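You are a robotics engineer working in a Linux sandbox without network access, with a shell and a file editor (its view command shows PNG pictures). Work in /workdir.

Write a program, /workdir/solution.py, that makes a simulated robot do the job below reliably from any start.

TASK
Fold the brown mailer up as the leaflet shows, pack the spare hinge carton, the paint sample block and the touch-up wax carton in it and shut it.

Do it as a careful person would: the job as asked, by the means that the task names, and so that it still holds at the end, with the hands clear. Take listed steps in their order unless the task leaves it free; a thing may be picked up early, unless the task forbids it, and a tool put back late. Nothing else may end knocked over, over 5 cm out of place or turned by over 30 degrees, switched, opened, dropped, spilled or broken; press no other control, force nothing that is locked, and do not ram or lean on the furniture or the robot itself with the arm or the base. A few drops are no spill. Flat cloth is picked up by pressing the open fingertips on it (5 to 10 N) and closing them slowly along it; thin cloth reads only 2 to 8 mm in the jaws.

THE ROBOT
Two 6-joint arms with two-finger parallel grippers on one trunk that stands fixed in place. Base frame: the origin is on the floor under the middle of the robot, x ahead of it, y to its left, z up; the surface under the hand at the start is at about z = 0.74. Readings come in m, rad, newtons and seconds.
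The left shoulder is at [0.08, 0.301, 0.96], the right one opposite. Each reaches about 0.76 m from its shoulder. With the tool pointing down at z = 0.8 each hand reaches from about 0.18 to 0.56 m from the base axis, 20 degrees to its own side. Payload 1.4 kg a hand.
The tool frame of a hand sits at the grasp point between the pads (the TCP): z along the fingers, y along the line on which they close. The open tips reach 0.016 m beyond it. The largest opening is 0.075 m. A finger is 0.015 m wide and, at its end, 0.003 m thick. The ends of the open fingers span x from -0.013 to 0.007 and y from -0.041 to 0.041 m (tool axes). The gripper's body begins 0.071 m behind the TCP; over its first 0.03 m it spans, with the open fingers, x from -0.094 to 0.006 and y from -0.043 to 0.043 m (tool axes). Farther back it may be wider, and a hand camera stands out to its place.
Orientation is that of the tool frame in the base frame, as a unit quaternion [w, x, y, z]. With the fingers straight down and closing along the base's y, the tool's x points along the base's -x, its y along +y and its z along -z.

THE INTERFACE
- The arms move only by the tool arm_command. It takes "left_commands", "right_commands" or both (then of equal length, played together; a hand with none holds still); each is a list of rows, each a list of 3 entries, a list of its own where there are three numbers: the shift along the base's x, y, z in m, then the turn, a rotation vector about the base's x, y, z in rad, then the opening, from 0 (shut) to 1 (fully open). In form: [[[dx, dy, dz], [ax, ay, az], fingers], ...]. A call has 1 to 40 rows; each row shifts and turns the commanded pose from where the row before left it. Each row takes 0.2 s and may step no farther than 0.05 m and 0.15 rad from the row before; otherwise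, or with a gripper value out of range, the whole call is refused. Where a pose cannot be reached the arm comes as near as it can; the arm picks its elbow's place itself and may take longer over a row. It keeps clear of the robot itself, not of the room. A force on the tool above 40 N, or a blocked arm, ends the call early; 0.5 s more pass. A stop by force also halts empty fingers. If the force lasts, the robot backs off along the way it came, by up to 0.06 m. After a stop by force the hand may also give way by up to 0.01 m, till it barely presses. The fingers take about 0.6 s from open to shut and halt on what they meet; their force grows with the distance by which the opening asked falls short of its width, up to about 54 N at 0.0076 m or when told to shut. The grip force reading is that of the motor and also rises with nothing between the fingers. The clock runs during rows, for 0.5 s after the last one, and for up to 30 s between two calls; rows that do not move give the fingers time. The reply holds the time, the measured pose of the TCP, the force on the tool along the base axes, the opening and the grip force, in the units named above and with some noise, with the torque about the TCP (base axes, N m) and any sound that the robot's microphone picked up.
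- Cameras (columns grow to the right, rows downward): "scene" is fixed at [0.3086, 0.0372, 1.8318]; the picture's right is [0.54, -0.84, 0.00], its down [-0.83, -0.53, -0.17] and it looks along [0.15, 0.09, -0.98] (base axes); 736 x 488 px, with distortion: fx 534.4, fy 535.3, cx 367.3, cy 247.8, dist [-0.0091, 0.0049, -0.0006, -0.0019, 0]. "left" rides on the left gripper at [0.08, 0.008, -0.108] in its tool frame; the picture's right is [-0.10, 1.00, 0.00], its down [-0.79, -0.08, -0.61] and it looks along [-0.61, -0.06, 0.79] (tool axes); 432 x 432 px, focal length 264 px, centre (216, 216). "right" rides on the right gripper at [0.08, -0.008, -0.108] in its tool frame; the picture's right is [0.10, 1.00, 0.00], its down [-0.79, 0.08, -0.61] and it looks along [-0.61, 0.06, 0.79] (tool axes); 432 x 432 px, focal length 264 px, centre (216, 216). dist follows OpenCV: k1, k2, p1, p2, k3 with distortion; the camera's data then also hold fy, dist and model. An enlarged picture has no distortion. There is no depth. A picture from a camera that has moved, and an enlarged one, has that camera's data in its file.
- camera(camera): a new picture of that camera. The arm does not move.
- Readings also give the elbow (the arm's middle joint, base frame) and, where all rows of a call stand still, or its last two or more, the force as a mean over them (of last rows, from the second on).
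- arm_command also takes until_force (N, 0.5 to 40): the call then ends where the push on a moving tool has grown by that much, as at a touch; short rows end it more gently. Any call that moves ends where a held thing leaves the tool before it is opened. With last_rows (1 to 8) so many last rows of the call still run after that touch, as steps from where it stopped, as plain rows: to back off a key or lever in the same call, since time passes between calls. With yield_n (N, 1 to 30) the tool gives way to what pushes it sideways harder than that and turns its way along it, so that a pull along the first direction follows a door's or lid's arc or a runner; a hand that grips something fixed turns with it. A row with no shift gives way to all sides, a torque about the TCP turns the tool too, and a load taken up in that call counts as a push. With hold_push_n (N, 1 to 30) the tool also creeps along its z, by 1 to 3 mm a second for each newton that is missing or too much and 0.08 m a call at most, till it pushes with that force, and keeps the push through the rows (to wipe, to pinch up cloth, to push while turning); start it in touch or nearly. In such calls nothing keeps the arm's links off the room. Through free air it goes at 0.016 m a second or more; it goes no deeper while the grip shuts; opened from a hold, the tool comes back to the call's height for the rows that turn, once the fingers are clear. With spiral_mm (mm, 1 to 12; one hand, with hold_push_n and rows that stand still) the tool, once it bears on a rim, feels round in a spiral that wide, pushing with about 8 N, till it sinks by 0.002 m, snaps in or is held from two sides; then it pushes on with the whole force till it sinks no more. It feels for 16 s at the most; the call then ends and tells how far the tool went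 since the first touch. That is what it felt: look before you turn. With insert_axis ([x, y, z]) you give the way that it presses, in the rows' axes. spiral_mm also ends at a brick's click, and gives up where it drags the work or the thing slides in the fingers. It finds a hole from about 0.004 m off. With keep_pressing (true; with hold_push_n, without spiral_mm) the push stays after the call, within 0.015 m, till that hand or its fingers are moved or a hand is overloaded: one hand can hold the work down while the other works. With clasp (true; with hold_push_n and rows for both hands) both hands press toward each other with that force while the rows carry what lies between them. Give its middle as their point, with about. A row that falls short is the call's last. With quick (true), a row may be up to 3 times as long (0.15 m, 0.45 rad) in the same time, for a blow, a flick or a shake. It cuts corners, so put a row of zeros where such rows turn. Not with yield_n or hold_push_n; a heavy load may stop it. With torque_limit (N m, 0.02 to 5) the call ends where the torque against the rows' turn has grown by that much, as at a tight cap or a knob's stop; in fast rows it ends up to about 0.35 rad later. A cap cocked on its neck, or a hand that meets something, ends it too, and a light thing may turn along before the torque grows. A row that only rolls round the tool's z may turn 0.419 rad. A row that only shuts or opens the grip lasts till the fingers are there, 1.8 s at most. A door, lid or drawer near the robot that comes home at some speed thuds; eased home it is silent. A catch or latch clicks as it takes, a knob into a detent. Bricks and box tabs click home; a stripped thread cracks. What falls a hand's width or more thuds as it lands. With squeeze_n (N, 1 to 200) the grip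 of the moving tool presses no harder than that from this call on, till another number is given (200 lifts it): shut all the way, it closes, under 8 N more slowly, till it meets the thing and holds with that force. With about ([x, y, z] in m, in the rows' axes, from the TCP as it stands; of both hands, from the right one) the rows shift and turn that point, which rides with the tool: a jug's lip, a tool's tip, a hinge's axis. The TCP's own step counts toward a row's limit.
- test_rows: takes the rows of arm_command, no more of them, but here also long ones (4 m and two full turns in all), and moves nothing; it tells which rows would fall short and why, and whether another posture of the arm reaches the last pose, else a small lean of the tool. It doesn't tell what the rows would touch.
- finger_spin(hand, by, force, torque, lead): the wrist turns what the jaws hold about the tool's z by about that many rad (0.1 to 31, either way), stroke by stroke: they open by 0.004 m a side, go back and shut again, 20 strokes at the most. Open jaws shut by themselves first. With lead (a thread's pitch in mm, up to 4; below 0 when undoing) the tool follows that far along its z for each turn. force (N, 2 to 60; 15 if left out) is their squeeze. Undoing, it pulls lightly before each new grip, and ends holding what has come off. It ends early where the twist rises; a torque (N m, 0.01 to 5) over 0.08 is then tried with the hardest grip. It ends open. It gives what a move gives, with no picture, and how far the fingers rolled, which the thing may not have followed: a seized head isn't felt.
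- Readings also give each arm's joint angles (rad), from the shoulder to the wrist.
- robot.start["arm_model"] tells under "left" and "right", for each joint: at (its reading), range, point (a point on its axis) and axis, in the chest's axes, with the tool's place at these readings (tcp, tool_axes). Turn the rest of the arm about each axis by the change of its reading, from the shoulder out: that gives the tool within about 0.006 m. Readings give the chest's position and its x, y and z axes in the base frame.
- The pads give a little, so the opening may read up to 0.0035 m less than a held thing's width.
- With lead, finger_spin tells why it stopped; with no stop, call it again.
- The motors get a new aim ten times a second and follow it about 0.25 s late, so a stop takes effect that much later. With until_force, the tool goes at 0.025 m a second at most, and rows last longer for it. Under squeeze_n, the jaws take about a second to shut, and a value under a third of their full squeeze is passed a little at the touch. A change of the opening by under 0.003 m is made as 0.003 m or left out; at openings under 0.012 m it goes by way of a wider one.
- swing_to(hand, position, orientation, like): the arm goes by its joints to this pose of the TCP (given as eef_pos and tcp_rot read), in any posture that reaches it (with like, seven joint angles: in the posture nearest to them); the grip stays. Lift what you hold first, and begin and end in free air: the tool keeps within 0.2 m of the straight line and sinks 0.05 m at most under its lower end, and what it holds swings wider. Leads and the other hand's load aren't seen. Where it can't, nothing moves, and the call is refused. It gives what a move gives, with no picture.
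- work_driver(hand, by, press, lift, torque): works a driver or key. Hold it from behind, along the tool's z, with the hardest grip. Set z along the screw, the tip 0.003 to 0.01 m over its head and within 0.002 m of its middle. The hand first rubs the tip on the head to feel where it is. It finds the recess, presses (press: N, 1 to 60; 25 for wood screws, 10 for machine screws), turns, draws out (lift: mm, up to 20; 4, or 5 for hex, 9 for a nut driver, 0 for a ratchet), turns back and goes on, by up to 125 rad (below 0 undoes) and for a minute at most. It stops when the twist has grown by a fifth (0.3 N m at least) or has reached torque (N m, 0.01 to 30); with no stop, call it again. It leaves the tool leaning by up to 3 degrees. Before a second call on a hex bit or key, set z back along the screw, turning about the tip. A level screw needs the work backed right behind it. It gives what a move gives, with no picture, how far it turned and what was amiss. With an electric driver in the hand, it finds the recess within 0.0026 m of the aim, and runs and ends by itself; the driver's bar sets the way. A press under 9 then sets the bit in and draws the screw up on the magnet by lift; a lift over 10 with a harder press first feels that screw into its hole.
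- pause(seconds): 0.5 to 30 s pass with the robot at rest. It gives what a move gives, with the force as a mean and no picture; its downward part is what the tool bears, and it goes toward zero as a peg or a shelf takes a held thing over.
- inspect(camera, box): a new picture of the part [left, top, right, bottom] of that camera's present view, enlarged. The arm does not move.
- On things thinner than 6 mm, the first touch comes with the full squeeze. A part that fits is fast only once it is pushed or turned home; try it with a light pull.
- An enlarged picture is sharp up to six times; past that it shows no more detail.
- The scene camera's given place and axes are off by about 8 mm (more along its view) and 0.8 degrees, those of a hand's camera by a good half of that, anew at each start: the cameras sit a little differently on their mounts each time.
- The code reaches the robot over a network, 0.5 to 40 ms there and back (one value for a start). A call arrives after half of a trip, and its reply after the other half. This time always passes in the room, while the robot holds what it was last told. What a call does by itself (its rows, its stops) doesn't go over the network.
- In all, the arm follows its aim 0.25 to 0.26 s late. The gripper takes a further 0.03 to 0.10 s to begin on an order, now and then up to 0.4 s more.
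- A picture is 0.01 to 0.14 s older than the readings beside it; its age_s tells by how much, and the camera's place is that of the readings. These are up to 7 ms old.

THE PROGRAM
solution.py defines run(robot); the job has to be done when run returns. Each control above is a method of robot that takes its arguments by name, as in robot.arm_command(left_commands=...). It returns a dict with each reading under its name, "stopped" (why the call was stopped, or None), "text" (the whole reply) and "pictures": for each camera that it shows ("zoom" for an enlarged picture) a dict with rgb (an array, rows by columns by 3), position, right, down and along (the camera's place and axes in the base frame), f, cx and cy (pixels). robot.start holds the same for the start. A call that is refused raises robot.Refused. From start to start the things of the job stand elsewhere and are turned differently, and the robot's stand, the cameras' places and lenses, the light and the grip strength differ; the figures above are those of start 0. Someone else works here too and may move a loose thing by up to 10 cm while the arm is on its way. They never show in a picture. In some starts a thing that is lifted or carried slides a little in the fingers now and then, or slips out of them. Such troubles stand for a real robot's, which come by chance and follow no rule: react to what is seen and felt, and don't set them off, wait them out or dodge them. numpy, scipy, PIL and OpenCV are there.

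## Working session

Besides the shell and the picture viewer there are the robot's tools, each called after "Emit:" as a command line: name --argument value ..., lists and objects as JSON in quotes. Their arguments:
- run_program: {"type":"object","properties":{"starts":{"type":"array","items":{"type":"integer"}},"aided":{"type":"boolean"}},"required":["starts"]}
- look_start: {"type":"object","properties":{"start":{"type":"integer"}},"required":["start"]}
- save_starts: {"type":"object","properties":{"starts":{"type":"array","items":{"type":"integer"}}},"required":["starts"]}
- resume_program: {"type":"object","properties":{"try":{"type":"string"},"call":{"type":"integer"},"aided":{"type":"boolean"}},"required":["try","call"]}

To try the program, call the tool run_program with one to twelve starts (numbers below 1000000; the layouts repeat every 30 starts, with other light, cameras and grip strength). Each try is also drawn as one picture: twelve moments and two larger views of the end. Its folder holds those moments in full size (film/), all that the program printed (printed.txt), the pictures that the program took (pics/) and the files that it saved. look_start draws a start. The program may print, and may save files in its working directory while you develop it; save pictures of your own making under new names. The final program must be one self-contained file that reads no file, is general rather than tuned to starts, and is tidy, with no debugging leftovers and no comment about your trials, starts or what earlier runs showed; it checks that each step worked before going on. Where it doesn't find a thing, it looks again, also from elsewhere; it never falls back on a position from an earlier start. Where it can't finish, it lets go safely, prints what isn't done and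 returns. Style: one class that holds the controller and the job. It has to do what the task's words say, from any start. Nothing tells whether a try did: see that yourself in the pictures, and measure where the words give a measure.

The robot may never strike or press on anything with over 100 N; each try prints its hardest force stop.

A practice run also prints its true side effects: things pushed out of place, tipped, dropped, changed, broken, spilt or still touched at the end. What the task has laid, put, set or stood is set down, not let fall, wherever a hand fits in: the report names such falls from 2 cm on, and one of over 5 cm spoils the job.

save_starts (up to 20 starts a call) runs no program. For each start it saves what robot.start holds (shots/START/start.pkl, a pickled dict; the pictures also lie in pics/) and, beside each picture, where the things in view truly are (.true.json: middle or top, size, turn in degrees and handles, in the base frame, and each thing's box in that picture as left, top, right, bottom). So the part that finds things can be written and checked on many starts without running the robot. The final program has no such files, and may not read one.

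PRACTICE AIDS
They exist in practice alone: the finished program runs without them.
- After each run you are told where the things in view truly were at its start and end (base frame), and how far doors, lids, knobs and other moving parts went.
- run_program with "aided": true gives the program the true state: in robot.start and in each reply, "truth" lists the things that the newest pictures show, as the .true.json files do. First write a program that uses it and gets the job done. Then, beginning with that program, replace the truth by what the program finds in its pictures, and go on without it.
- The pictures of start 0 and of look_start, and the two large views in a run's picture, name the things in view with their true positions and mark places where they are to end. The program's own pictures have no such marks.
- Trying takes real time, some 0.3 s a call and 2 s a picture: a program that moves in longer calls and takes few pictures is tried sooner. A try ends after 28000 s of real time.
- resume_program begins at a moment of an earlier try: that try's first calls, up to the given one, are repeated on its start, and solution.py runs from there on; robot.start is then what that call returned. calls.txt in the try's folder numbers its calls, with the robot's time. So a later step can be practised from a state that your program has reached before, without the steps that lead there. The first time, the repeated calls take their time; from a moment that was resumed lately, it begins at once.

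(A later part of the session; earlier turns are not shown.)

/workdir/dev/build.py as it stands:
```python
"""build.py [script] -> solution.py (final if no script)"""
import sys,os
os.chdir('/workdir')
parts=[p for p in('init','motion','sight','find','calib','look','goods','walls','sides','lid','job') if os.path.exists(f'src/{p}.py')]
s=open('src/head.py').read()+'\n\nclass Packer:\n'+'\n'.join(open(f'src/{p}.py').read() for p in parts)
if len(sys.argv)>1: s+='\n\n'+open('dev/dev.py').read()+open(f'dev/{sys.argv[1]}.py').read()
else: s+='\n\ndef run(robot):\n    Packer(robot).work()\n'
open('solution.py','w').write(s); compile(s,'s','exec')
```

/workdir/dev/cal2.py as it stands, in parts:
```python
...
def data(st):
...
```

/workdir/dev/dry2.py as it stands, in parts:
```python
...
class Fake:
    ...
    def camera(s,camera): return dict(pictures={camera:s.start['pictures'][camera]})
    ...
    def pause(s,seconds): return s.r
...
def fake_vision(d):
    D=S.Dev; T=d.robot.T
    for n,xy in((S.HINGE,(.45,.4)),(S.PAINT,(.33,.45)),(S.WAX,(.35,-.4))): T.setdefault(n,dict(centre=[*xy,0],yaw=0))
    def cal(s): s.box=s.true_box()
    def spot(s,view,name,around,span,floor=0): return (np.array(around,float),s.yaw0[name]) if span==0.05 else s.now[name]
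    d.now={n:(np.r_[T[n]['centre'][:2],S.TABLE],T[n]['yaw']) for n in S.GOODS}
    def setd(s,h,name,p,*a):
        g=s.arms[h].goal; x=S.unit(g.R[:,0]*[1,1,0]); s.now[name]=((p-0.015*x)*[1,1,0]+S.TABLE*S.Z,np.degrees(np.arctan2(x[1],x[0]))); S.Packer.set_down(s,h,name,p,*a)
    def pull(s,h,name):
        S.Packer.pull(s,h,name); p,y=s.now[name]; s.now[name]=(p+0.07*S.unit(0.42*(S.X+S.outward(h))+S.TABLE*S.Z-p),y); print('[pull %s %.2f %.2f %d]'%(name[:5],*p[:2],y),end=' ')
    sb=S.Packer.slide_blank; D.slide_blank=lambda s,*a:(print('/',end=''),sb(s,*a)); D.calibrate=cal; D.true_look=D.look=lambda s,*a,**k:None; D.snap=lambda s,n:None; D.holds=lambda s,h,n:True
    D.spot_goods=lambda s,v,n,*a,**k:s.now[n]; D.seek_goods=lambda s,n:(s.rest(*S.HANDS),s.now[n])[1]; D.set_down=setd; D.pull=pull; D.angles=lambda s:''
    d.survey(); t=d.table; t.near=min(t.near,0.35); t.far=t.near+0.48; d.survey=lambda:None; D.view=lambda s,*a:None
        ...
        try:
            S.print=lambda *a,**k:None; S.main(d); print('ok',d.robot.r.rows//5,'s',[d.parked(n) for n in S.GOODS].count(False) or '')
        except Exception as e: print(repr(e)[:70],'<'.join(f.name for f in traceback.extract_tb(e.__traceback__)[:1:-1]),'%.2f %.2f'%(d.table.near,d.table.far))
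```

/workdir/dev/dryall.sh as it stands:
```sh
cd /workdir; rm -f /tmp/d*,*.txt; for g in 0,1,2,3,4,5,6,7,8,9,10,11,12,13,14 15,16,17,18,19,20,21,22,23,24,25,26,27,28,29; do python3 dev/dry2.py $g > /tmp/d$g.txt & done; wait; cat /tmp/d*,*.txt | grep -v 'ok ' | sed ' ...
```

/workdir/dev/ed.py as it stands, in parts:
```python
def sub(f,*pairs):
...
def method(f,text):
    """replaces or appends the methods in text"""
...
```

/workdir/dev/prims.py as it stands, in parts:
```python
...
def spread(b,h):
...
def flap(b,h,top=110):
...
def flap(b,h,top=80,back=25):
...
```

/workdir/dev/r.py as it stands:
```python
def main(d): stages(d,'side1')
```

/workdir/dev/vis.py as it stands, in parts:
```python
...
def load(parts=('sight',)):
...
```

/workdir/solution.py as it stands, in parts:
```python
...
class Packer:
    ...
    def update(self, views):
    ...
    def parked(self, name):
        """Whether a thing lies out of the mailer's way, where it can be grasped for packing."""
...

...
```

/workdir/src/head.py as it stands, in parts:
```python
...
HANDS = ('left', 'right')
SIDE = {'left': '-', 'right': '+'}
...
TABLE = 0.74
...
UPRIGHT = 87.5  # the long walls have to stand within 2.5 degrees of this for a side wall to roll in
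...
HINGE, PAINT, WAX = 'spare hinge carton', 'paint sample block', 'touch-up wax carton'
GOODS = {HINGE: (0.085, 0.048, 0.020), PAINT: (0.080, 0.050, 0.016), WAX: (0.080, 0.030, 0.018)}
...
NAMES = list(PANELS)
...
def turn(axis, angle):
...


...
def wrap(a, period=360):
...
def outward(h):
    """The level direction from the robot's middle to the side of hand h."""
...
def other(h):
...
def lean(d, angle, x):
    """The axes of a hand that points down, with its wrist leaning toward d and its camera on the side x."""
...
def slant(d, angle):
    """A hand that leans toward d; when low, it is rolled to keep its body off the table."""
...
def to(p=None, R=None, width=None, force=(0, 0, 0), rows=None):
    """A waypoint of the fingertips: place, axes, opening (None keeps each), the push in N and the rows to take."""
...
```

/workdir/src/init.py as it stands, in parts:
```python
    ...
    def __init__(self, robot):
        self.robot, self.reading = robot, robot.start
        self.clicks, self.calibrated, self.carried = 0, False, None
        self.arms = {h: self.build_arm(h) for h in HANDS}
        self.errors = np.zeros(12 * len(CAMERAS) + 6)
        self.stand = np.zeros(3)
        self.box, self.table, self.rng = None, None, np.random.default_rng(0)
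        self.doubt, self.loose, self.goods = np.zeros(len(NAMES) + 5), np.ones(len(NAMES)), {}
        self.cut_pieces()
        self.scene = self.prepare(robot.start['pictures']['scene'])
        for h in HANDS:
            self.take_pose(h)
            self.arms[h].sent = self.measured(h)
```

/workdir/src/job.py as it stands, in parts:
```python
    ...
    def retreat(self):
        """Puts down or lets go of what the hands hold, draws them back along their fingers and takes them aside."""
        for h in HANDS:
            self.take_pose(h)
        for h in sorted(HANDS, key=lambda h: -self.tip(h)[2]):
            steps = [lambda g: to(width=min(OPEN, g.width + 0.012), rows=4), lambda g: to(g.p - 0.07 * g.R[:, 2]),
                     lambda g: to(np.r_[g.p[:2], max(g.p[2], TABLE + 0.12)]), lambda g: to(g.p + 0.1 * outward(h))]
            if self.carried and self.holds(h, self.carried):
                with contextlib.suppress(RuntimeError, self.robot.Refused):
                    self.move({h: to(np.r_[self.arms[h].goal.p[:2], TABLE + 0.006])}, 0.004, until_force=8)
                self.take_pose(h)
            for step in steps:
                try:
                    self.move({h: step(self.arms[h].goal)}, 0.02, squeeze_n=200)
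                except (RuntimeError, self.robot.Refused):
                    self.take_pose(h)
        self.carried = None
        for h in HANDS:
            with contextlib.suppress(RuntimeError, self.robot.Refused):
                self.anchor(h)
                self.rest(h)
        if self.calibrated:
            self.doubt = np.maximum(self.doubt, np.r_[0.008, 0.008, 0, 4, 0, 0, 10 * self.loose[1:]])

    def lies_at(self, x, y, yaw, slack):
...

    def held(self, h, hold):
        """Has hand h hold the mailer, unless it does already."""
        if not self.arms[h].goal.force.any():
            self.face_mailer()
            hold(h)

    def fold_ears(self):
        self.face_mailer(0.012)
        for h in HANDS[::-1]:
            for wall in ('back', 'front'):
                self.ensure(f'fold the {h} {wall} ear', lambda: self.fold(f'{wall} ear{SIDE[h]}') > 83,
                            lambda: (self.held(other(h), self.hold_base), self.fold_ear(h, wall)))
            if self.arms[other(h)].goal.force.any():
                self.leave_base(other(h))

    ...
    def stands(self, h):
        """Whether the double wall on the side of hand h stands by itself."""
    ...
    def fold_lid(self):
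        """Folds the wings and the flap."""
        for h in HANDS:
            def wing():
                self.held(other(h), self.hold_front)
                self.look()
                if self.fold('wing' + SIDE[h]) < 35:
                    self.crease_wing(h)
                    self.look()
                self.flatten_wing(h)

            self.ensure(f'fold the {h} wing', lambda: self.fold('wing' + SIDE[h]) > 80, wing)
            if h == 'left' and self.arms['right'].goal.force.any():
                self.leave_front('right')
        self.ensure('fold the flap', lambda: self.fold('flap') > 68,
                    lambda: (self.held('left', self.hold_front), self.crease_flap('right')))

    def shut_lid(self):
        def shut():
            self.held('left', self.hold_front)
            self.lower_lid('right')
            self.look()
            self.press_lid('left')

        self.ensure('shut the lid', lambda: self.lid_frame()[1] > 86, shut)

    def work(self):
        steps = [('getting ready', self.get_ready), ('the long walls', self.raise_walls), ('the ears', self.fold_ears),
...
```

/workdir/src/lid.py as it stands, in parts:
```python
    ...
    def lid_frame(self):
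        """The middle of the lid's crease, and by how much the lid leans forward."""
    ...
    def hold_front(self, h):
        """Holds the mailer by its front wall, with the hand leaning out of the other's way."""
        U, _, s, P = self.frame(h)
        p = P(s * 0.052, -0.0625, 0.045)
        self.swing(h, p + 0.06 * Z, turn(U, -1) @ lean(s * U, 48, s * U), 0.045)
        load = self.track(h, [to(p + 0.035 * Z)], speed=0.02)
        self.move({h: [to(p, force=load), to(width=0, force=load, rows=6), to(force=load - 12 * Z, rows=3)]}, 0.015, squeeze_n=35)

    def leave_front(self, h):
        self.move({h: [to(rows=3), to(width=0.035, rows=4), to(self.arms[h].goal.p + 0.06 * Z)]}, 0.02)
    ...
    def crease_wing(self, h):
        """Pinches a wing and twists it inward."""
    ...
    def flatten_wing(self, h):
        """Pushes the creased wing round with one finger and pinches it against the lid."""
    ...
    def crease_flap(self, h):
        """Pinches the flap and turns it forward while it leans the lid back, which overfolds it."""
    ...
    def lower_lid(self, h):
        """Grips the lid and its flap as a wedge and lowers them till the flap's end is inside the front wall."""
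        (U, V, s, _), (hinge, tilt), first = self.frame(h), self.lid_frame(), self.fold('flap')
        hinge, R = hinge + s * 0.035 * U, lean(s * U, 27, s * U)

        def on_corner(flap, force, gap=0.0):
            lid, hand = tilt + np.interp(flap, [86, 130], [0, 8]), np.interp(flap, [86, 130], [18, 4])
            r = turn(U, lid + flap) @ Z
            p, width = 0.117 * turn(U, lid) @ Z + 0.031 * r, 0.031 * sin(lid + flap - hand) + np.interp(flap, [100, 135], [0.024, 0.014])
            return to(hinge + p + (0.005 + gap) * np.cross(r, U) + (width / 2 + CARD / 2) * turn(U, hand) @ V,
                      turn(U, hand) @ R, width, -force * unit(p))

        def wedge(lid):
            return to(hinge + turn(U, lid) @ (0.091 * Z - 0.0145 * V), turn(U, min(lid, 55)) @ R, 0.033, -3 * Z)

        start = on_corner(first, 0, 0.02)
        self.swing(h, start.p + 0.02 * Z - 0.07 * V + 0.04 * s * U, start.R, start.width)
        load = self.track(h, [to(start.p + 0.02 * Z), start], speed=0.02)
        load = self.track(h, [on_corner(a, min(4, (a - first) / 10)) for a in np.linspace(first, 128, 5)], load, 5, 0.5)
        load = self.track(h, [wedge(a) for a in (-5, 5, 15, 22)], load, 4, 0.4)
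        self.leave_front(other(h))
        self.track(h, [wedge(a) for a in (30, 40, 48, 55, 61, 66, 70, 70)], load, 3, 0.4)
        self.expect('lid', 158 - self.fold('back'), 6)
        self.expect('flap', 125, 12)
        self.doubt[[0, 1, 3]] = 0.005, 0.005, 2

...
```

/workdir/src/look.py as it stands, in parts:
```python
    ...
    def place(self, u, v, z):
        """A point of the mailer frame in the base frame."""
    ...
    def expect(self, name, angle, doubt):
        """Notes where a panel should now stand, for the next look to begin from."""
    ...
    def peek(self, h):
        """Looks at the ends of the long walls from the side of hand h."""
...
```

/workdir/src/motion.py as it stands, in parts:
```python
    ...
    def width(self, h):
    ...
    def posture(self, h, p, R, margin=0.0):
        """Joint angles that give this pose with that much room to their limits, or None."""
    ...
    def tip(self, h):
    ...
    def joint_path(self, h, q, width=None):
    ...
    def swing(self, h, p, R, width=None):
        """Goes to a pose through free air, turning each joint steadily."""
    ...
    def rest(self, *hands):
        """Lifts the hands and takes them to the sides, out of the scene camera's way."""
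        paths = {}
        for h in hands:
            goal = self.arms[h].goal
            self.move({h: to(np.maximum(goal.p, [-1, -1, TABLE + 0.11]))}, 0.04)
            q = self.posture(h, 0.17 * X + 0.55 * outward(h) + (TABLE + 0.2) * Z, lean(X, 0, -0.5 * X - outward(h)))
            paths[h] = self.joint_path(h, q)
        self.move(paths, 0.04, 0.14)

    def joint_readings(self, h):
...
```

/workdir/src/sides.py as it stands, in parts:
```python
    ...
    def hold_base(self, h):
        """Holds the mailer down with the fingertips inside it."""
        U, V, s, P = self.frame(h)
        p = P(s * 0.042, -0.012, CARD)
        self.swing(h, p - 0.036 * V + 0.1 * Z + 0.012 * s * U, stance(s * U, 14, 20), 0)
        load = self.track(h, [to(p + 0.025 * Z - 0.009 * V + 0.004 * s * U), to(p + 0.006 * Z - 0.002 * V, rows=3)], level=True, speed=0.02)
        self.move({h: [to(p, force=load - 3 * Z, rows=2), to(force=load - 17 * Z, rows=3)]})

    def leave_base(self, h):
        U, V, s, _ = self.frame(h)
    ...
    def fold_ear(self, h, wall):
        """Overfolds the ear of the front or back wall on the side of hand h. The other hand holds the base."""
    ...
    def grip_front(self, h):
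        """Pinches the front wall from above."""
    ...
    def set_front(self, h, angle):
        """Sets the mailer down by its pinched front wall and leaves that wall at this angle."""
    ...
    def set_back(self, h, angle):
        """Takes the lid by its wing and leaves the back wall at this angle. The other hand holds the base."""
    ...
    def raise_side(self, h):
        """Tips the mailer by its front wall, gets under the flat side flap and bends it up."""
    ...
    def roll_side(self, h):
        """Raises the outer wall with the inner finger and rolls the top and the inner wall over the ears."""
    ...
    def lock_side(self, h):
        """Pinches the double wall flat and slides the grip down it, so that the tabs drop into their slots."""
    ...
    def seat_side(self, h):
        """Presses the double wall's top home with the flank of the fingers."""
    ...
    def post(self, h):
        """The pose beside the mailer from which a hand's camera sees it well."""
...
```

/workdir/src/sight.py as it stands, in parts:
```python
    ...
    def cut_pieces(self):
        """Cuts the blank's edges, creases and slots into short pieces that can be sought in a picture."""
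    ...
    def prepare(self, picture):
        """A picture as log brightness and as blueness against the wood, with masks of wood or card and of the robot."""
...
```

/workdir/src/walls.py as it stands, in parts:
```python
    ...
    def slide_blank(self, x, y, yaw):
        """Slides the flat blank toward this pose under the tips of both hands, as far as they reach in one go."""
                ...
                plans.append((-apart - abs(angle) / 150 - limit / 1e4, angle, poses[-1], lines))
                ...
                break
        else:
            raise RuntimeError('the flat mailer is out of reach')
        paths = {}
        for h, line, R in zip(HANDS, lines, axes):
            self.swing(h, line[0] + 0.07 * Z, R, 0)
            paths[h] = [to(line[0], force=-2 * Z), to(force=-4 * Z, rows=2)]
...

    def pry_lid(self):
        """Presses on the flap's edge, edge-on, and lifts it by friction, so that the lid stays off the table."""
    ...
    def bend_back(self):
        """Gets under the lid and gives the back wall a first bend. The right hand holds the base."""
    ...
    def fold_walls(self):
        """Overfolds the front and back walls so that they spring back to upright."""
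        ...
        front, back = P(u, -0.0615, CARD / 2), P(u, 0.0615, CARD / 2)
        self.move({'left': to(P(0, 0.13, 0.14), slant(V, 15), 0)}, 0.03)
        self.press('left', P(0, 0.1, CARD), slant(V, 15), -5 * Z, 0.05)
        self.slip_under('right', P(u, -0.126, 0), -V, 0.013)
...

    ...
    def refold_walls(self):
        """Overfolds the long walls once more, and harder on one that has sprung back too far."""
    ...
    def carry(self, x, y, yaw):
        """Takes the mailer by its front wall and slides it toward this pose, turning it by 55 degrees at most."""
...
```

```bash
cd /workdir; cp dev/dev.py dev/dev_old.py; cat > /tmp/e.py <<'EOF'
import sys; sys.path.insert(0,'dev')
from ed import *
method('job','''
    def attempt(self, what, action):
        """Runs an action, backs out of it if it goes wrong, and looks at the result."""
        try:
            action()
        except (RuntimeError, self.robot.Refused) as trouble:
            print(f'Trying to {what}: {trouble}')
            self.retreat()
        if self.calibrated:
            self.look()

    def ensure(self, what, done, action, tries=3):
        """Repeats an action till it is seen to have had its effect."""
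        while not done():
            if not tries:
                raise RuntimeError(f'could not {what}')
            tries -= 1
            self.attempt(what, action)

    def raise_walls(self):
        """Lays the blank with its lid to the left, and folds the front and the back wall up."""
        pose = max(self.table.near + 0.11, min(0.43, self.table.far - 0.255)), -0.07, 0

        def lay(slack=0.04):
            if self.fold('front') < 30:
                self.ensure('lay the blank straight', lambda: self.lies_at(*pose, slack), lambda: self.slide_blank(*pose), 14)

        def fold():
            if min(self.fold('front'), self.fold('back')) > 50:
                return self.refold_walls()
            lay(0.015)
            self.ensure('lift the lid', lambda: self.fold('lid') + self.fold('back') > 4.5, lambda: (lay(), self.pry_lid()), 4)
            self.ensure('bend the back wall', lambda: self.fold('back') > 4, lambda: (lay(), self.bend_back()))
            lay()
            self.fold_walls()

        self.ensure('fold the long walls', lambda: min(self.fold('front'), self.fold('back')) > UPRIGHT - 1, fold, 4)
        self.rest(*HANDS)

    def face_mailer(self, slack=0.03):
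        """Brings the mailer in front of the robot, with the lid on the far side, and the hands beside it."""
        pose = max(0.405, self.table.near + 0.075), 0, -90
        self.release()
        self.ensure('turn the mailer', lambda: self.lies_at(*pose, slack), lambda: self.carry(*pose), 5)
        for h in HANDS:
            if np.linalg.norm(self.arms[h].goal.p - self.post(h)[0]) > 0.03:
                self.swing(h, *self.post(h))

    def held(self, h, hold):
        """Has hand h hold the mailer, unless it does already."""
        if self.holder != (h, hold):
            self.face_mailer()
            hold(h)

    def release(self):
        """Takes away the hand that holds the mailer, if one does."""
        (h, hold), self.holder = self.holder or (None, None), None
        if hold:
            (self.leave_base if hold == self.hold_base else self.leave_front)(h)

    def fold_ears(self):
        self.face_mailer(0.012)
        for h, wall in itertools.product(HANDS[::-1], ('back', 'front')):
            self.ensure(f'fold the {h} {wall} ear', lambda: self.fold(f'{wall} ear{SIDE[h]}') > 83,
                        lambda: (self.held(other(h), self.hold_base), self.fold_ear(h, wall)))
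        self.release()

    def square_walls(self, h):
        """Stands the long walls where neither they nor their ears are in the way of the side wall."""
        aims, wall = {'front': UPRIGHT, 'back': UPRIGHT + 1}, None
        for _ in range(7):
            self.peek(h)
            if wall:
                aims[wall] = np.clip(aims[wall] + 0.6 * (UPRIGHT - self.fold(wall)), 83, 94)
            wall = next((w for w in aims if abs(self.fold(w) - UPRIGHT) > 1.7), None)
            if wall is None:
                return
            if wall == 'back':
                self.set_back(h, aims[wall])
            else:
                self.release()
                self.grip_front(other(h))
                self.set_front(other(h), aims[wall])
                self.hold_base(other(h))

    def fold_sides(self):
        for h in HANDS[::-1]:
            def roll():
                self.ensure(f'raise the {h} side', lambda: self.fold('outer' + SIDE[h]) > 22,
                            lambda: (self.face_mailer(), self.raise_side(h)))
                self.held(other(h), self.hold_base)
                if not self.stands(other(h)):
                    self.square_walls(h)
                self.roll_side(h)
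                self.release()
                self.lock_side(h)

            if not self.loose[NAMES.index('outer' + SIDE[h])]:
                continue
            clicks = self.clicks
            self.ensure(f'roll the {h} side in', lambda: self.stands(h), roll, 4)
            for _ in range(3):
                self.attempt(f'seat the {h} side', lambda: (self.face_mailer(), self.seat_side(h)))
                if self.clicks > clicks:
                    break
            if not self.stands(h):
                raise RuntimeError(f'the {h} side has come loose')
            for name in ('outer', 'top', 'inner', 'front ear', 'back ear'):
                self.expect(name + SIDE[h], 90, 0)
                self.loose[NAMES.index(name + SIDE[h])] = 0

    def pack_goods(self):
        for name in GOODS:
            def pack():
                self.face_mailer()
                if name == WAX:
                    self.spread('right')
                self.pack(name)

            self.ensure(f'pack the {name}', lambda: not self.goods[name] and self.packed(name), pack, 5)

    def fold_lid(self):
        """Folds the wings and the flap."""
        for h in HANDS:
            def wing():
                self.held(other(h), self.hold_front)
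                self.look()
                if self.fold('wing' + SIDE[h]) < 35:
                    self.crease_wing(h)
                    self.look()
                self.flatten_wing(h)

            self.ensure(f'fold the {h} wing', lambda: self.fold('wing' + SIDE[h]) > 80, wing)
        self.ensure('fold the flap', lambda: self.fold('flap') > 68,
                    lambda: (self.held('left', self.hold_front), self.crease_flap('right')))

    def work(self):
        steps = [('getting ready', self.get_ready), ('the long walls', self.raise_walls), ('the ears', self.fold_ears),
                 ('the side walls', self.fold_sides), ('packing', self.pack_goods), ('the wings and the flap', self.fold_lid),
                 ('shutting the lid', self.shut_lid)]
        setbacks = 0
        while steps and setbacks < 3:
            try:
                if setbacks and self.calibrated:
                    self.look()
                steps[0][1]()
                steps.pop(0)
            except Exception as trouble:
                print(f'Setback at {steps[0][0]}: {trouble}')
                setbacks += 1
                self.retreat()
        print('Not done: ' + ', '.join(name for name, _ in steps) if steps else 'The mailer is folded, packed and shut.')
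''')
sub('job',"        self.carried = None\n        for h in HANDS:\n            with","        self.carried = self.holder = None\n        for h in HANDS:\n            with",
"        self.ensure('shut the lid', lambda: self.lid_frame()[1] > 86, shut)\n","        self.ensure('shut the lid', lambda: self.lid_frame()[1] > 86, shut)\n        self.rest(*HANDS)\n")
sub('init',"self.clicks, self.calibrated, self.carried = 0, False, None","self.clicks, self.calibrated, self.carried, self.holder = 0, False, None, None")
sub('sides',"to(force=load - 17 * Z, rows=3)]})\n","to(force=load - 17 * Z, rows=3)]})\n        self.holder = h, 'base'\n")
sub('lid',"0.015, squeeze_n=35)\n","0.015, squeeze_n=35)\n        self.holder = h, 'front'\n","        self.leave_front(other(h))\n","        self.release()\n")
sub('job','''    def held(self, h, hold):
        """Has hand h hold the mailer, unless it does already."""
        if self.holder != (h, hold):
            self.face_mailer()
            hold(h)''','''    def held(self, h, part):
        """Has hand h hold the mailer by its base or its front, unless it does already."""
        if self.holder != (h, part):
            self.face_mailer()
            (self.hold_base if part == 'base' else self.hold_front)(h)''',
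'''        (h, hold), self.holder = self.holder or (None, None), None
        if hold:
            (self.leave_base if hold == self.hold_base else self.leave_front)(h)''','''        if self.holder:
            (h, part), self.holder = self.holder, None
            (self.leave_base if part == 'base' else self.leave_front)(h)''',
"self.hold_base), ","'base'), ","self.held(other(h), self.hold_base)","self.held(other(h), 'base')","self.held(other(h), self.hold_front)","self.held(other(h), 'front')","self.held('left', self.hold_front)","self.held('left', 'front')")
sub('walls',"        self.move({'left': to(P(0, 0.13, 0.14), slant(V, 15), 0)}, 0.03)\n","        self.swing('left', P(0, 0.13, 0.14), slant(V, 15), 0)\n",
"        paths = {}\n        for h, line, R in zip(HANDS, lines, axes):","        paths = {}\n        self.rest(*HANDS)\n        for h, line, R in zip(HANDS, lines, axes):")
sub('motion','''        for h in hands:
            goal = self.arms[h].goal
            self.move({h: to(np.maximum(goal.p, [-1, -1, TABLE + 0.11]))}, 0.04)
            q = self.posture(h, 0.17 * X + 0.55 * outward(h) + (TABLE + 0.2) * Z, lean(X, 0, -0.5 * X - outward(h)))
            paths[h] = self.joint_path(h, q)
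        self.move(paths, 0.04, 0.14)''','''        for h in hands:
            goal, p = self.arms[h].goal, 0.17 * X + 0.55 * outward(h) + (TABLE + 0.2) * Z
            if np.linalg.norm(goal.p - p) > 0.01:
                self.move({h: to(np.maximum(goal.p, [-1, -1, TABLE + 0.11]))}, 0.04)
                paths[h] = self.joint_path(h, self.posture(h, p, lean(X, 0, -0.5 * X - outward(h))))
        if paths:
            self.move(paths, 0.04, 0.14)''')
EOF
python3 /tmp/e.py; grep -n "held(\|hold_base\|hold_front" src/*.py
cat > dev/dev.py <<'EOF'
import pickle,glob,sys,traceback,copy,time
np.set_printoptions(precision=3,suppress=True,linewidth=200)
TN={'front':'front wall','back':'back wall','lid':'lid','flap':'tuck flap'}
for _s,_w in(('-','left'),('+','right')):
    for _a,_b in(('front ear','front ear'),('back ear','back ear'),('wing','lid wing'),('outer','outer wall'),('top','wall top'),('inner','inner wall')): TN[_a+_s]=_w+' '+_b
AB={n:{'front':'FW','back':'BW','lid':'L','flap':'TF'}.get(n) or ''.join(w[0] for w in n[:-1].split()).upper()+n[-1] for n in NAMES[1:]}
def mm(x): return np.round(1000*np.asarray(x)).astype(int)
def diff(b,t,tol=1.5):
    return '%d,%d/%.1f '%(*mm(b[:2]-t[:2]),wrap(b[3]-t[3]))+' '.join('%s:%.0f(%.0f)'%(AB[n],b[6+i],t[6+i]) for i,n in enumerate(NAMES[1:]) if abs(b[6+i]-t[6+i])>(tol if i<2 else 2.5*tol))
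class Proxy:
    def __init__(s,robot): s.r=robot; s.start=robot.start; s.Refused=robot.Refused; s.n=0; s.T={}; s.seen=set(); s.take(robot.start)
    def take(s,r):
        s.seen=set()
        for t in r.get('truth') or []: n=t['name'].replace('brown mailer ',''); s.T[n]=t; s.seen.add(n)
        return r
    def __getattr__(s,k):
        def f(**kw):
            s.n+=1; r=s.take(getattr(s.r,k)(**kw))
            if k in('camera','inspect'): s.pic=list(r['pictures'].values())[0] if len(r['pictures'])==1 else r['pictures']['zoom' if k=='inspect' else kw['camera']]
            if r.get('stopped'): print('#%d STOP'%s.n,r['stopped'][:140],r['left_joint angles'],r['right_joint angles'],file=s.f)
            return r
        return f
STEPS='get_ready raise_walls fold_ears fold_sides pack_goods fold_lid shut_lid'.split()
class Dev(Packer):
    gauge=None; step=0; last=6; depth=0
    def __init__(s,robot):
        robot=Proxy(robot); s.f=open('log.txt','w',buffering=1); s.data=[]; robot.f=s.f
        if 'arm_model' in robot.start and robot.start['time']<1: super().__init__(robot); return
        key=(robot.start['time'],robot.start['left_joint angles'])
        best=min(((abs(k[0]-key[0])+np.abs(np.subtract(k[1],key[1])).sum(),-int(f.split('/')[-2][:3]),f,k) for f in glob.glob('/workdir/runs/*/snaps.pkl') for k in pickle.load(open(f,'rb'))))
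        d=pickle.load(open(best[2],'rb'))[best[3]]; robot.n,T=d.pop('proxy'); robot.T={**T,**robot.T}
        s.__dict__.update(d); s.robot=robot; s.cut_pieces(); s.note('resumed',best[2],best[0]); s.depth=0
        s.scene=s.prepare(pickle.load(open('/workdir/runs/%s/scene0.pkl'%s.origin,'rb'))) if isinstance(s.scene,str) else s.scene
    def note(s,*a): print('#%d'%s.robot.n,*a,file=s.f)
    def snap(s,name):
        s.pause(0.5); key=(s.reading['time'],tuple(s.reading['left_joint angles']))
        d=copy.deepcopy({k:v for k,v in s.__dict__.items() if k not in('robot','f','data','keys','reading','scene')}); d['proxy']=(s.robot.n,copy.deepcopy(s.robot.T)); d['scene']=s.scene; d['name']=name
        d['reading']={k:v for k,v in s.reading.items() if k!='pictures'}
        s.keys={**getattr(s,'keys',{}),key:d}; pickle.dump(s.keys,open('snaps.pkl','wb')); s.note('SNAP',name,s.angles())
    def true_box(s):
        T=s.robot.T; m=T['brown mailer']
        return np.array([*m['centre'][:2],0,m['yaw'],0,0]+[T.get(TN[n],{'now':0})['now'] for n in NAMES[1:]],float)
    def angles(s,only=None):
        T=s.robot.T
        if 'brown mailer' not in T: return ''
        m=T['brown mailer']
        return ' '.join('%s=%.0f'%(AB[n],T[TN[n]]['now'])+('' if TN[n] in s.robot.seen else '?') for n in NAMES[1:] if TN[n] in T and abs(T[TN[n]]['now'])>1)+' @%d,%d/%.0f'%(*mm(m['centre'][:2]),m['yaw'])+(' t%d'%m['tilt'] if m['tilt'] else '')
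    def where(s,k=2):
        fr=sys._getframe(k); names=[]
        while fr and len(names)<3 and fr.f_code.co_name!='main':
            if fr.f_code.co_name not in('<lambda>','ensure','attempt','run'): names.append(fr.f_code.co_name)
            fr=fr.f_back
        return '<'.join(names)
    def move(s,paths,*a,**k):
        try: super().move(paths,*a,**k)
        finally: s.note('  ',s.where(),*[f"{h[0]} e{mm(s.tip(h)-s.arms[h].goal.p)} F{np.round(s.arms[h].goal.force).astype(int)} w{1000*s.width(h):.0f}" for h in paths],s.reading.get('heard',''),s.angles())
    def view(s,camera,target=None,radius=None):
        v=super().view(camera,target,radius); v.camera=camera; v.pic=s.robot.pic; return v
    def mapped(s):
        t=s.true_box(); c0,c1,da=s.gauge; t[:3]=c1+turn(Z,da)@(t[:3]-c0); t[3]=wrap(t[3]+da); return t
    def mapped_goods(s,n):
        T=s.robot.T[n]; c0,c1,da=s.gauge; p=c1+turn(Z,da)@(np.r_[T['centre'][:2],0]-c0); return p+TABLE*Z,T['yaw']+da
    def calibrate(s):
        super().calibrate()
        if s.robot.T: t=s.true_box(); s.gauge=(t[:3].copy(),s.box[:3].copy(),wrap(s.box[3]-t[3])); s.note('gauge',s.gauge,s.table)
    def keep(s,views): return [dict(camera=v.camera,eye=v.eye,axes=v.axes,pic={**{k:x for k,x in v.pic.items() if k!='rgb'},'png':cv2.imencode('.png',np.ascontiguousarray(v.pic['rgb'],np.uint8))[1]}) for v in views]
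    def follow(s,*a):
        f=super().follow(*a); s.score=f.score; return f
    def look(s,*closer):
        box,doubt,t0=s.box.copy(),s.doubt.copy(),time.process_time(); views=super().look(*closer); t=s.mapped() if s.gauge else s.box
        s.data.append(dict(n=s.robot.n,views=s.keep(views),box=box,doubt=doubt,loose=s.loose.copy(),true=t.copy(),got=s.box.copy(),where=s.where(),closer=len(closer)))
        s.note('LOOK%d'%(len(s.data)-1),''.join(v.camera[0] for v in views),'s%.0f %.0fs'%(s.score,time.process_time()-t0),diff(s.box,t),'|',s.angles() or diff(s.box,0*t)); return views
    def attempt(s,what,action):
        s.note('TRY',what); s.depth+=1
        def act():
            try: action()
            except Exception as e: s.note('TROUBLE',what,e,'<'.join(f.name for f in traceback.extract_tb(e.__traceback__)[:0:-1])); raise
        try: super().attempt(what,act)
        finally: s.depth-=1
        s.snap(what)
    def packed(s,name):
        r=super().packed(name); t=''
        if s.gauge: T=s.mapped_goods(name); t=mm(turn(Z,-s.box[3])@(T[0]-s.place(0,0,0)))[:2],round(wrap(T[1]-s.box[3]-90,180))
        s.note('PACKED',name,r,t); return r
    def square_walls(s,h):
        super().square_walls(h); s.note('SQUARED %.1f %.1f'%(s.fold('front'),s.fold('back')),s.gauge and s.true_box()[6:8])
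def _stepper(i,name):
    def f(s):
        if i<s.step or i>s.last: return
        s.note('STEP',name)
        try: getattr(Packer,name)(s)
        except Exception: s.note('SETBACK',traceback.format_exc()[-700:]); raise
        s.step=i+1; pickle.dump(s.data,open('data.pkl','wb'))
    return f
for _i,_n in enumerate(STEPS): setattr(Dev,_n,_stepper(_i,_n))
def run(robot):
    d=Dev(robot)
    try: main(d)
    except Exception as e: d.note(traceback.format_exc()[-900:]); print('FAILED',repr(e)[:200])
    d.note('END',d.angles()); pickle.dump(d.data,open('data.pkl','wb'))
EOF
sed -i "/scene0.pkl/d" dev/dev.py
echo "def main(d): d.work()" > dev/r.py
cat > dev/r.sh <<'EOF'
# r.sh [LAST]: dev build that runs the job up to that step number (0..6)
cd /workdir; echo "def main(d): Dev.last=${1:-6}; d.work()" > dev/r.py; python3 dev/build.py r
EOF
sh dev/r.sh
python3 - <<'EOF'
s=open('/workdir/dev/dry2.py').read()
s=s.replace("D.true_look=D.look=lambda s,*a,**k:None;","D.look=lambda s,*a,**k:None; D.packed=lambda s,n:True;").replace("def cal(s): s.box=s.true_box()","def cal(s): s.box=s.true_box(); s.calibrated=True")
s=s.replace("S.print=lambda *a,**k:None; S.main(d); print('ok',d.robot.r.rows//5,'s',[d.parked(n) for n in S.GOODS].count(False) or '')","out=[]; S.print=lambda *a,**k:out.append(a[0][:90]) if 'file' not in k else None; S.main(d); print('ok' if len(out)==1 else 'BAD',d.robot.r.rows//5,'s',out[:-1][:3])")
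open('/workdir/dev/dry2.py','w').write(s)
EOF
time python3 dev/dry2.py 0,1
```

```text
src/job.py:80:    def held(self, h, part):
src/job.py:84:            (self.hold_base if part == 'base' else self.hold_front)(h)
src/job.py:90:                        lambda: (self.held(other(h), 'base'), self.fold_ear(h, wall)))
src/job.py:109:                self.hold_base(other(h))
src/job.py:121:                self.held(other(h), 'base')
src/job.py:156:                self.held(other(h), 'front')
src/job.py:165:                    lambda: (self.held('left', 'front'), self.crease_flap('right')))
src/job.py:169:            self.held('left', 'front')
src/lid.py:7:    def hold_front(self, h):
src/sides.py:3:    def hold_base(self, h):
src/sides.py:94:        self.hold_base(o)
0: //ok 636 s []
1: ///ok 656 s []
real	0m7.238s
user	0m6.952s
sys	0m0.128s
```

```bash
cd /workdir; time sh dev/dryall.sh
```

```text
30
real	0m57.083s
user	1m41.973s
sys	0m0.378s
```

Emit:
run_program --starts '[2,3,4,6]' --aided true

```text
start 2: the program ran to its end; ended at 1168 s after 641 calls; force stops 0; side effects: none; picture: runs/121_start2/film.png
truly, at the start (base frame, m): brown mailer middle [0.397, 0.041, 0.741], turned -126.0 degrees; spare hinge carton middle [0.518, 0.366, 0.75], turned -70.0 degrees; brown mailer inside top [0.4, 0.038, 0.743], turned -126.0 degrees; paint sample block middle [0.325, 0.368, 0.748], turned 69.0 degrees; touch-up wax carton middle [0.354, -0.421, 0.749], turned 112.0 degrees; brown mailer right wall top middle [0.295, -0.098, 0.741], turned to 0.0 degrees (shut 90.0, open 0.0); brown mailer right outer wall middle [0.317, -0.069, 0.741], turned to 0.0 degrees (shut 90.0, open 0.0); brown mailer right front ear middle [0.247, -0.007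, 0.741], turned to -0.0 degrees (shut 90.0, open 0.0); brown mailer right inner wall middle [0.274, -0.126, 0.741], turned to 0.0 degrees (shut 90.0, open 0.0); brown mailer right back ear middle [0.396, -0.117, 0.741], turned to 0.0 degrees (shut 90.0, open 0.0); brown mailer front wall middle [0.321, 0.096, 0.741], turned to 0.0 degrees (shut 90.0, open 0.0); brown mailer left front ear middle [0.398, 0.198, 0.741], turned to -0.0 degrees (shut 90.0, open 0.0); brown mailer back wall middle [0.473, -0.015, 0.741], turned to -0.0 degrees (shut 90.0, open 0.0); brown mailer right lid wing middle [0.479, -0.164, 0.741], turned to 0.0 degrees (shut 90.0, open 0.0); brown mailer left outer wall middle [0.477, 0.15, 0.741], turned to 0.0 degrees (shut 90.0, open 0.0); brown mailer left wall top middle [0.499, 0.179, 0.741], turned to 0.0 degrees (shut 90.0, open 0.0)
truly, at the end (base frame, m): brown mailer middle [0.42, 0.008, 0.741], turned -86.0 degrees
truly, parts that move: brown mailer right wall top turns from 90 (shut) to 0 (open) degrees: 0 at the start, 0 to 99.3 on the way, 93 at the end; brown mailer right outer wall turns from 90 (shut) to 0 (open) degrees: 0 at the start, 0 to 90.4 on the way, 89.6 at the end; brown mailer right front ear turns from 90 (shut) to 0 (open) degrees: -0 at the start, -50.2 to 172 on the way, 89.5 at the end; brown mailer right inner wall turns from 90 (shut) to 0 (open) degrees: 0 at the start, 0 to 112.2 on the way, 86.3 at the end; brown mailer right back ear turns from 90 (shut) to 0 (open) degrees: 0 at the start, -54.3 to 164.7 on the way, 89.6 at the end; brown mailer front wall turns from 90 (shut) to 0 (open) degrees: 0 at the start, 0 to 154.2 on the way, 89.2 at the end; brown mailer left front ear turns from 90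 (shut) to 0 (open) degrees: -0 at the start, -50.2 to 172 on the way, 89.5 at the end; brown mailer back wall turns from 90 (shut) to 0 (open) degrees: -0 at the start, -0 to 155.2 on the way, 91.2 at the end
The mailer is folded, packed and shut.

start 3: the program ran to its end; ended at 2096 s after 1316 calls; force stops 0; side effects: none; picture: runs/121_start3/film.png
truly, at the start (base frame, m): brown mailer middle [0.428, -0.028, 0.741], turned -24.0 degrees; spare hinge carton middle [0.576, 0.367, 0.75], turned 3.0 degrees; brown mailer inside top [0.429, -0.024, 0.743], turned -24.0 degrees; paint sample block middle [0.341, 0.324, 0.748], turned -26.0 degrees; touch-up wax carton middle [0.352, -0.255, 0.749], turned -93.0 degrees; brown mailer left front ear middle [0.274, -0.061, 0.741], turned to -0.0 degrees (shut 90.0, open 0.0); brown mailer front wall middle [0.39, -0.114, 0.741], turned to 0.0 degrees (shut 90.0, open 0.0); brown mailer left outer wall middle [0.304, 0.027, 0.741], turned to -0.0 degrees (shut 90.0, open 0.0); brown mailer left wall top middle [0.271, 0.042, 0.741], turned to 0.0 degrees (shut 90.0, open 0.0); brown mailer left inner wall middle [0.239, 0.057, 0.741], turned to -0.0 degrees (shut 90.0, open 0.0); brown mailer right front ear middle [0.506, -0.165, 0.741], turned to -0.0 degrees (shut 90.0, open 0.0); brown mailer left back ear middle [0.349, 0.109, 0.741], turned to 0.0 degrees (shut 90.0, open 0.0); brown mailer back wall middle [0.466, 0.058, 0.741], turned to -0.0 degrees (shut 90.0, open 0.0); brown mailer right outer wall middle [0.552, -0.084, 0.741], turned to 0.0 degrees (shut 90.0, open 0.0); brown mailer right wall top middle [0.585, -0.098, 0.741], turned to 0.0 degrees (shut 90.0, open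 0.0); brown mailer right back ear middle [0.582, 0.004, 0.741], turned to 0.0 degrees (shut 90.0, open 0.0)
truly, at the end (base frame, m): brown mailer middle [0.401, 0.009, 0.742], turned -95.0 degrees; spare hinge carton middle [0.399, -0.042, 0.753], turned -2.0 degrees; brown mailer inside top [0.405, 0.009, 0.743], turned -95.0 degrees; paint sample block middle [0.412, 0.067, 0.751], turned -10.0 degrees; touch-up wax carton middle [0.4, 0.01, 0.752], turned 175.0 degrees
truly, parts that move: brown mailer left front ear turns from 90 (shut) to 0 (open) degrees: -0 at the start, -56.8 to 172 on the way, 91.2 at the end; brown mailer front wall turns from 90 (shut) to 0 (open) degrees: 0 at the start, 0 to 156.7 on the way, 90.5 at the end; brown mailer left outer wall turns from 90 (shut) to 0 (open) degrees: -0 at the start, -0 to 0.3 on the way, 0.1 at the end; brown mailer left wall top turns from 90 (shut) to 0 (open) degrees: 0 at the start, 0 to 0 on the way, 0 at the end; brown mailer left inner wall turns from 90 (shut) to 0 (open) degrees: -0 at the start, -0 to 0.1 on the way, 0.1 at the end; brown mailer right front ear turns from 90 (shut) to 0 (open) degrees: -0 at the start, -56.8 to 172 on the way, 89.6 at the end; brown mailer left back ear turns from 90 (shut) to 0 (open) degrees: 0 at the start, -54.3 to 154.2 on the way, 89 at the end; brown mailer back wall turns from 90 (shut) to 0 (open) degrees: -0 at the start, -1.6 to 154.9 on the way, 88.3 at the end
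.45 0.29 0.86]
Trying to fold the long walls: could not bend the back wall
Trying to bend the back wall: the left hand cannot reach [0.45 0.29 0.86]
Trying to bend the back wall: the left hand cannot reach [0.45 0.29 0.86]
Trying to bend the back wall: the left hand cannot reach [0.45 0.29 0.86]
Trying to fold the long walls: could not bend the back wall
Setback at the long walls: could not fold the long walls
Trying to bend the back wall: the left hand cannot reach [0.45 0.29 0.86]
Trying to bend the back wall: the left hand cannot reach [0.45 0.29 0.86]
Trying to bend the back wall: the left hand cannot reach [0.45 0.29 0.86]
Trying to fold the long walls: could not bend the back wall
Trying to bend the back wall: the left hand cannot reach [0.45 0.29 0.86]
Trying to bend the back wall: the left hand cannot reach [0.45 0.29 0.86]
Trying to bend the back wall: the left hand cannot reach [0.45 0.29 0.86]
Trying to fold the long walls: could not bend the back wall
Trying to bend the back wall: the left hand cannot reach [0.45 0.29 0.86]
Trying to bend the back wall: the left hand cannot reach [0.45 0.29 0.86]
Trying to bend the back wall: the left hand cannot reach [0.45 0.29 0.86]
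Trying to fold the long walls: could not bend the back wall
Trying to bend the back wall: the left hand cannot reach [0.45 0.29 0.86]
Trying to bend the back wall: the left hand cannot reach [0.45 0.29 0.86]
Trying to bend the back wall: the left hand cannot reach [0.45 0.29 0.86]
Trying to fold the long walls: could not bend the back wall
Setback at the long walls: could not fold the long walls
Trying to bend the back wall: the left hand cannot reach [0.45 0.29 0.86]
Trying to bend the back wall: the left hand cannot reach [0.45 0.29 0.86]
Trying to bend the back wall: the left hand cannot reach [0.45 0.29 0.86]
Trying to fold the long walls: could not bend the back wall
Trying to bend the back wall: the left hand cannot reach [0.45 0.29 0.86]
Trying to bend the back wall: the left hand cannot reach [0.45 0.29 0.86]
Trying to bend the back wall: the left hand cannot reach [0.45 0.29 0.86]
Trying to fold the long walls: could not bend the back wall
Trying to fold the left wing: the left hand cannot reach [0.52 0.21 0.87]
Trying to fold the left wing: the left hand cannot reach [0.52 0.21 0.87]
Trying to fold the left wing: the left hand cannot reach [0.52 0.21 0.87]
Setback at the wings and the flap: could not fold the left wing
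Not done: the wings and the flap, shutting the lid

start 4: the program ran to its end; ended at 1696 s after 1092 calls; force stops 0; side effects: none; picture: runs/121_start4/film.png
truly, at the start (base frame, m): brown mailer middle [0.491, 0.058, 0.741], turned -170.0 degrees; spare hinge carton middle [0.385, 0.325, 0.75], turned -156.0 degrees; brown mailer inside top [0.492, 0.054, 0.743], turned -170.0 degrees; paint sample block middle [0.643, 0.283, 0.748], turned 97.0 degrees; touch-up wax carton middle [0.383, -0.293, 0.749], turned -115.0 degrees; brown mailer right inner wall middle [0.287, 0.024, 0.741], turned to -0.0 degrees (shut 90.0, open 0.0); brown mailer right wall top middle [0.321, 0.03, 0.741], turned to -0.0 degrees (shut 90.0, open 0.0); brown mailer right back ear middle [0.381, -0.054, 0.741], turned to 0.0 degrees (shut 90.0, open 0.0); brown mailer right outer wall middle [0.357, 0.036, 0.741], turned to -0.0 degrees (shut 90.0, open 0.0); brown mailer right lid wing middle [0.407, -0.146, 0.741], turned to 0.0 degrees (shut 90.0, open 0.0); brown mailer right front ear middle [0.35, 0.129, 0.741], turned to -0.0 degrees (shut 90.0, open 0.0); brown mailer back wall middle [0.507, -0.034, 0.741], turned to -0.0 degrees (shut 90.0, open 0.0); brown mailer front wall middle [0.475, 0.151, 0.741], turned to 0.0 degrees (shut 90.0, open 0.0); brown mailer lid middle [0.522, -0.126, 0.741], turned to -0.0 degrees (shut 90.0, open 0.0); brown mailer tuck flap middle [0.537, -0.213, 0.741], turned to -0.0 degrees (shut 90.0, open 0.0); brown mailer left back ear middle [0.632, -0.012, 0.741], turned to 0.0 degrees (shut 90.0, open 0.0)
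truly, at the end (base frame, m): brown mailer middle [0.438, -0.062, 0.742], turned -3.0 degrees; spare hinge carton middle [0.376, 0.447, 0.75], turned -155.0 degrees; brown mailer inside top [0.439, -0.058, 0.743], turned -3.0 degrees; paint sample block middle [0.516, 0.449, 0.748], turned 17.0 degrees; touch-up wax carton middle [0.384, -0.448, 0.749], turned 155.0 degrees
truly, parts that move: brown mailer right inner wall turns from 90 (shut) to 0 (open) degrees: -0 at the start, -0 to 0.1 on the way, 0 at the end; brown mailer right wall top turns from 90 (shut) to 0 (open) degrees: -0 at the start, -0 to 0.2 on the way, -0 at the end; brown mailer right back ear turns from 90 (shut) to 0 (open) degrees: 0 at the start, 0 to 0 on the way, 0 at the end; brown mailer right outer wall turns from 90 (shut) to 0 (open) degrees: -0 at the start, -0 to -0 on the way, 0 at the end; brown mailer right lid wing turns from 90 (shut) to 0 (open) degrees: 0 at the start, 0 to 0 on the way, 0 at the end; brown mailer right front ear turns from 90 (shut) to 0 (open) degrees: -0 at the start, -0 to 0.1 on the way, 0 at the end; brown mailer back wall turns from 90 (shut) to 0 (open) degrees: -0 at the start, -0 to 7 on the way, -0 at the end; brown mailer front wall turns from 90 (shut) to 0 (open) degrees: 0 at the start, 0 to 0 on the way, 0 at the end
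uld not fold the long walls
Trying to bend the back wall: the left hand cannot reach [0.46 0.3  0.86]
Trying to bend the back wall: the left hand cannot reach [0.46 0.3  0.86]
Trying to bend the back wall: the left hand cannot reach [0.46 0.3  0.86]
Trying to fold the long walls: could not bend the back wall
Trying to bend the back wall: the left hand cannot reach [0.46 0.3  0.86]
Trying to bend the back wall: the left hand cannot reach [0.46 0.3  0.86]
Trying to bend the back wall: the left hand cannot reach [0.46 0.3  0.86]
Trying to fold the long walls: could not bend the back wall
Trying to bend the back wall: the left hand cannot reach [0.46 0.3  0.86]
Trying to bend the back wall: the left hand cannot reach [0.46 0.3  0.86]
Trying to bend the back wall: the left hand cannot reach [0.46 0.3  0.86]
Trying to fold the long walls: could not bend the back wall
Trying to bend the back wall: the left hand cannot reach [0.46 0.3  0.86]
Trying to bend the back wall: the left hand cannot reach [0.46 0.3  0.86]
Trying to bend the back wall: the left hand cannot reach [0.46 0.3  0.86]
Trying to fold the long walls: could not bend the back wall
Setback at the long walls: could not fold the long walls
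Trying to bend the back wall: the left hand cannot reach [0.46 0.3  0.86]
Trying to bend the back wall: the left hand cannot reach [0.46 0.3  0.86]
Trying to bend the back wall: the left hand cannot reach [0.46 0.3  0.86]
Trying to fold the long walls: could not bend the back wall
Trying to bend the back wall: the left hand cannot reach [0.46 0.3  0.86]
Trying to bend the back wall: the left hand cannot reach [0.46 0.3  0.86]
Trying to bend the back wall: the left hand cannot reach [0.46 0.3  0.86]
Trying to fold the long walls: could not bend the back wall
Trying to bend the back wall: the left hand cannot reach [0.46 0.3  0.86]
Trying to bend the back wall: the left hand cannot reach [0.46 0.3  0.86]
Trying to bend the back wall: the left hand cannot reach [0.46 0.3  0.86]
Trying to fold the long walls: could not bend the back wall
Trying to bend the back wall: the left hand cannot reach [0.46 0.3  0.86]
Trying to bend the back wall: the left hand cannot reach [0.46 0.3  0.86]
Trying to bend the back wall: the left hand cannot reach [0.46 0.3  0.86]
Trying to fold the long walls: could not bend the back wall
Setback at the long walls: could not fold the long walls
Not done: the long walls, the ears, the side walls, packing, the wings and the flap, shutting the lid

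start 6: the program ran to its end; ended at 1671 s after 923 calls; force stops 1, the hardest at 40 N; side effects: none; picture: runs/121_start6/film.png
truly, at the start (base frame, m): brown mailer middle [0.362, 0.178, 0.741], turned -152.0 degrees; spare hinge carton middle [0.443, 0.49, 0.75], turned -149.0 degrees; brown mailer inside top [0.364, 0.175, 0.743], turned -152.0 degrees; paint sample block middle [0.328, 0.389, 0.748], turned -4.0 degrees; touch-up wax carton middle [0.524, -0.229, 0.749], turned 92.0 degrees; brown mailer right back ear middle [0.292, 0.037, 0.741], turned to 0.0 degrees (shut 90.0, open 0.0); brown mailer right lid wing middle [0.346, -0.041, 0.741], turned to 0.0 degrees (shut 90.0, open 0.0); brown mailer right wall top middle [0.209, 0.099, 0.741], turned to -0.0 degrees (shut 90.0, open 0.0); brown mailer right outer wall middle [0.241, 0.115, 0.741], turned to -0.0 degrees (shut 90.0, open 0.0); brown mailer right inner wall middle [0.178, 0.082, 0.741], turned to -0.0 degrees (shut 90.0, open 0.0); brown mailer back wall middle [0.405, 0.095, 0.741], turned to -0.0 degrees (shut 90.0, open 0.0); brown mailer lid middle [0.448, 0.013, 0.741], turned to -0.0 degrees (shut 90.0, open 0.0); brown mailer front wall middle [0.318, 0.261, 0.741], turned to 0.0 degrees (shut 90.0, open 0.0); brown mailer right front ear middle [0.206, 0.201, 0.741], turned to -0.0 degrees (shut 90.0, open 0.0); brown mailer left front ear middle [0.432, 0.32, 0.741], turned to -0.0 degrees (shut 90.0, open 0.0); brown mailer tuck flap middle [0.489, -0.065, 0.741], turned to -0.0 degrees (shut 90.0, open 0.0)
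truly, at the end (base frame, m): brown mailer middle [0.414, 0.005, 0.741], turned -97.0 degrees; spare hinge carton middle [0.409, -0.05, 0.753], turned 177.0 degrees; touch-up wax carton middle [0.413, 0.006, 0.752], turned -8.0 degrees
truly, parts that move: brown mailer right back ear turns from 90 (shut) to 0 (open) degrees: 0 at the start, -52.4 to 156.1 on the way, 89.5 at the end; brown mailer right lid wing turns from 90 (shut) to 0 (open) degrees: 0 at the start, -1.7 to 172 on the way, 94.4 at the end; brown mailer right wall top turns from 90 (shut) to 0 (open) degrees: -0 at the start, -0 to 99.4 on the way, 92.8 at the end; brown mailer right outer wall turns from 90 (shut) to 0 (open) degrees: -0 at the start, -0 to 90.4 on the way, 89.6 at the end; brown mailer right inner wall turns from 90 (shut) to 0 (open) degrees: -0 at the start, -0 to 110.6 on the way, 86.6 at the end; brown mailer back wall turns from 90 (shut) to 0 (open) degrees: -0 at the start, -0 to 154.5 on the way, 91.1 at the end; brown mailer lid turns from 90 (shut) to 0 (open) degrees: -0 at the start, -53.9 to 81 on the way, 70.3 at the end; brown mailer front wall turns from 90 (shut) to 0 (open) degrees: 0 at the start, 0 to 153.7 on the way, 90.1 at the end
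Trying to raise the right side: stopped in row 11 (right hand): the force on the tool passed its limit at 40 N (the readings are from after the stop); the commanded pose is now the measured one
Trying to pack the touch-up wax carton: there is no way to the mailer for the touch-up wax carton
Trying to pack the touch-up wax carton: there is no way to the mailer for the touch-up wax carton
Trying to pack the touch-up wax carton: there is no way to the mailer for the touch-up wax carton
Trying to pack the touch-up wax carton: there is no way to the mailer for the touch-up wax carton
Trying to pack the touch-up wax carton: there is no way to the mailer for the touch-up wax carton
Setback at packing: could not pack the touch-up wax carton
Trying to pack the touch-up wax carton: there is no way to the mailer for the touch-up wax carton
Trying to pack the touch-up wax carton: there is no way to the mailer for the touch-up wax carton
Trying to pack the touch-up wax carton: there is no way to the mailer for the touch-up wax carton
The mailer is folded, packed and shut.
```

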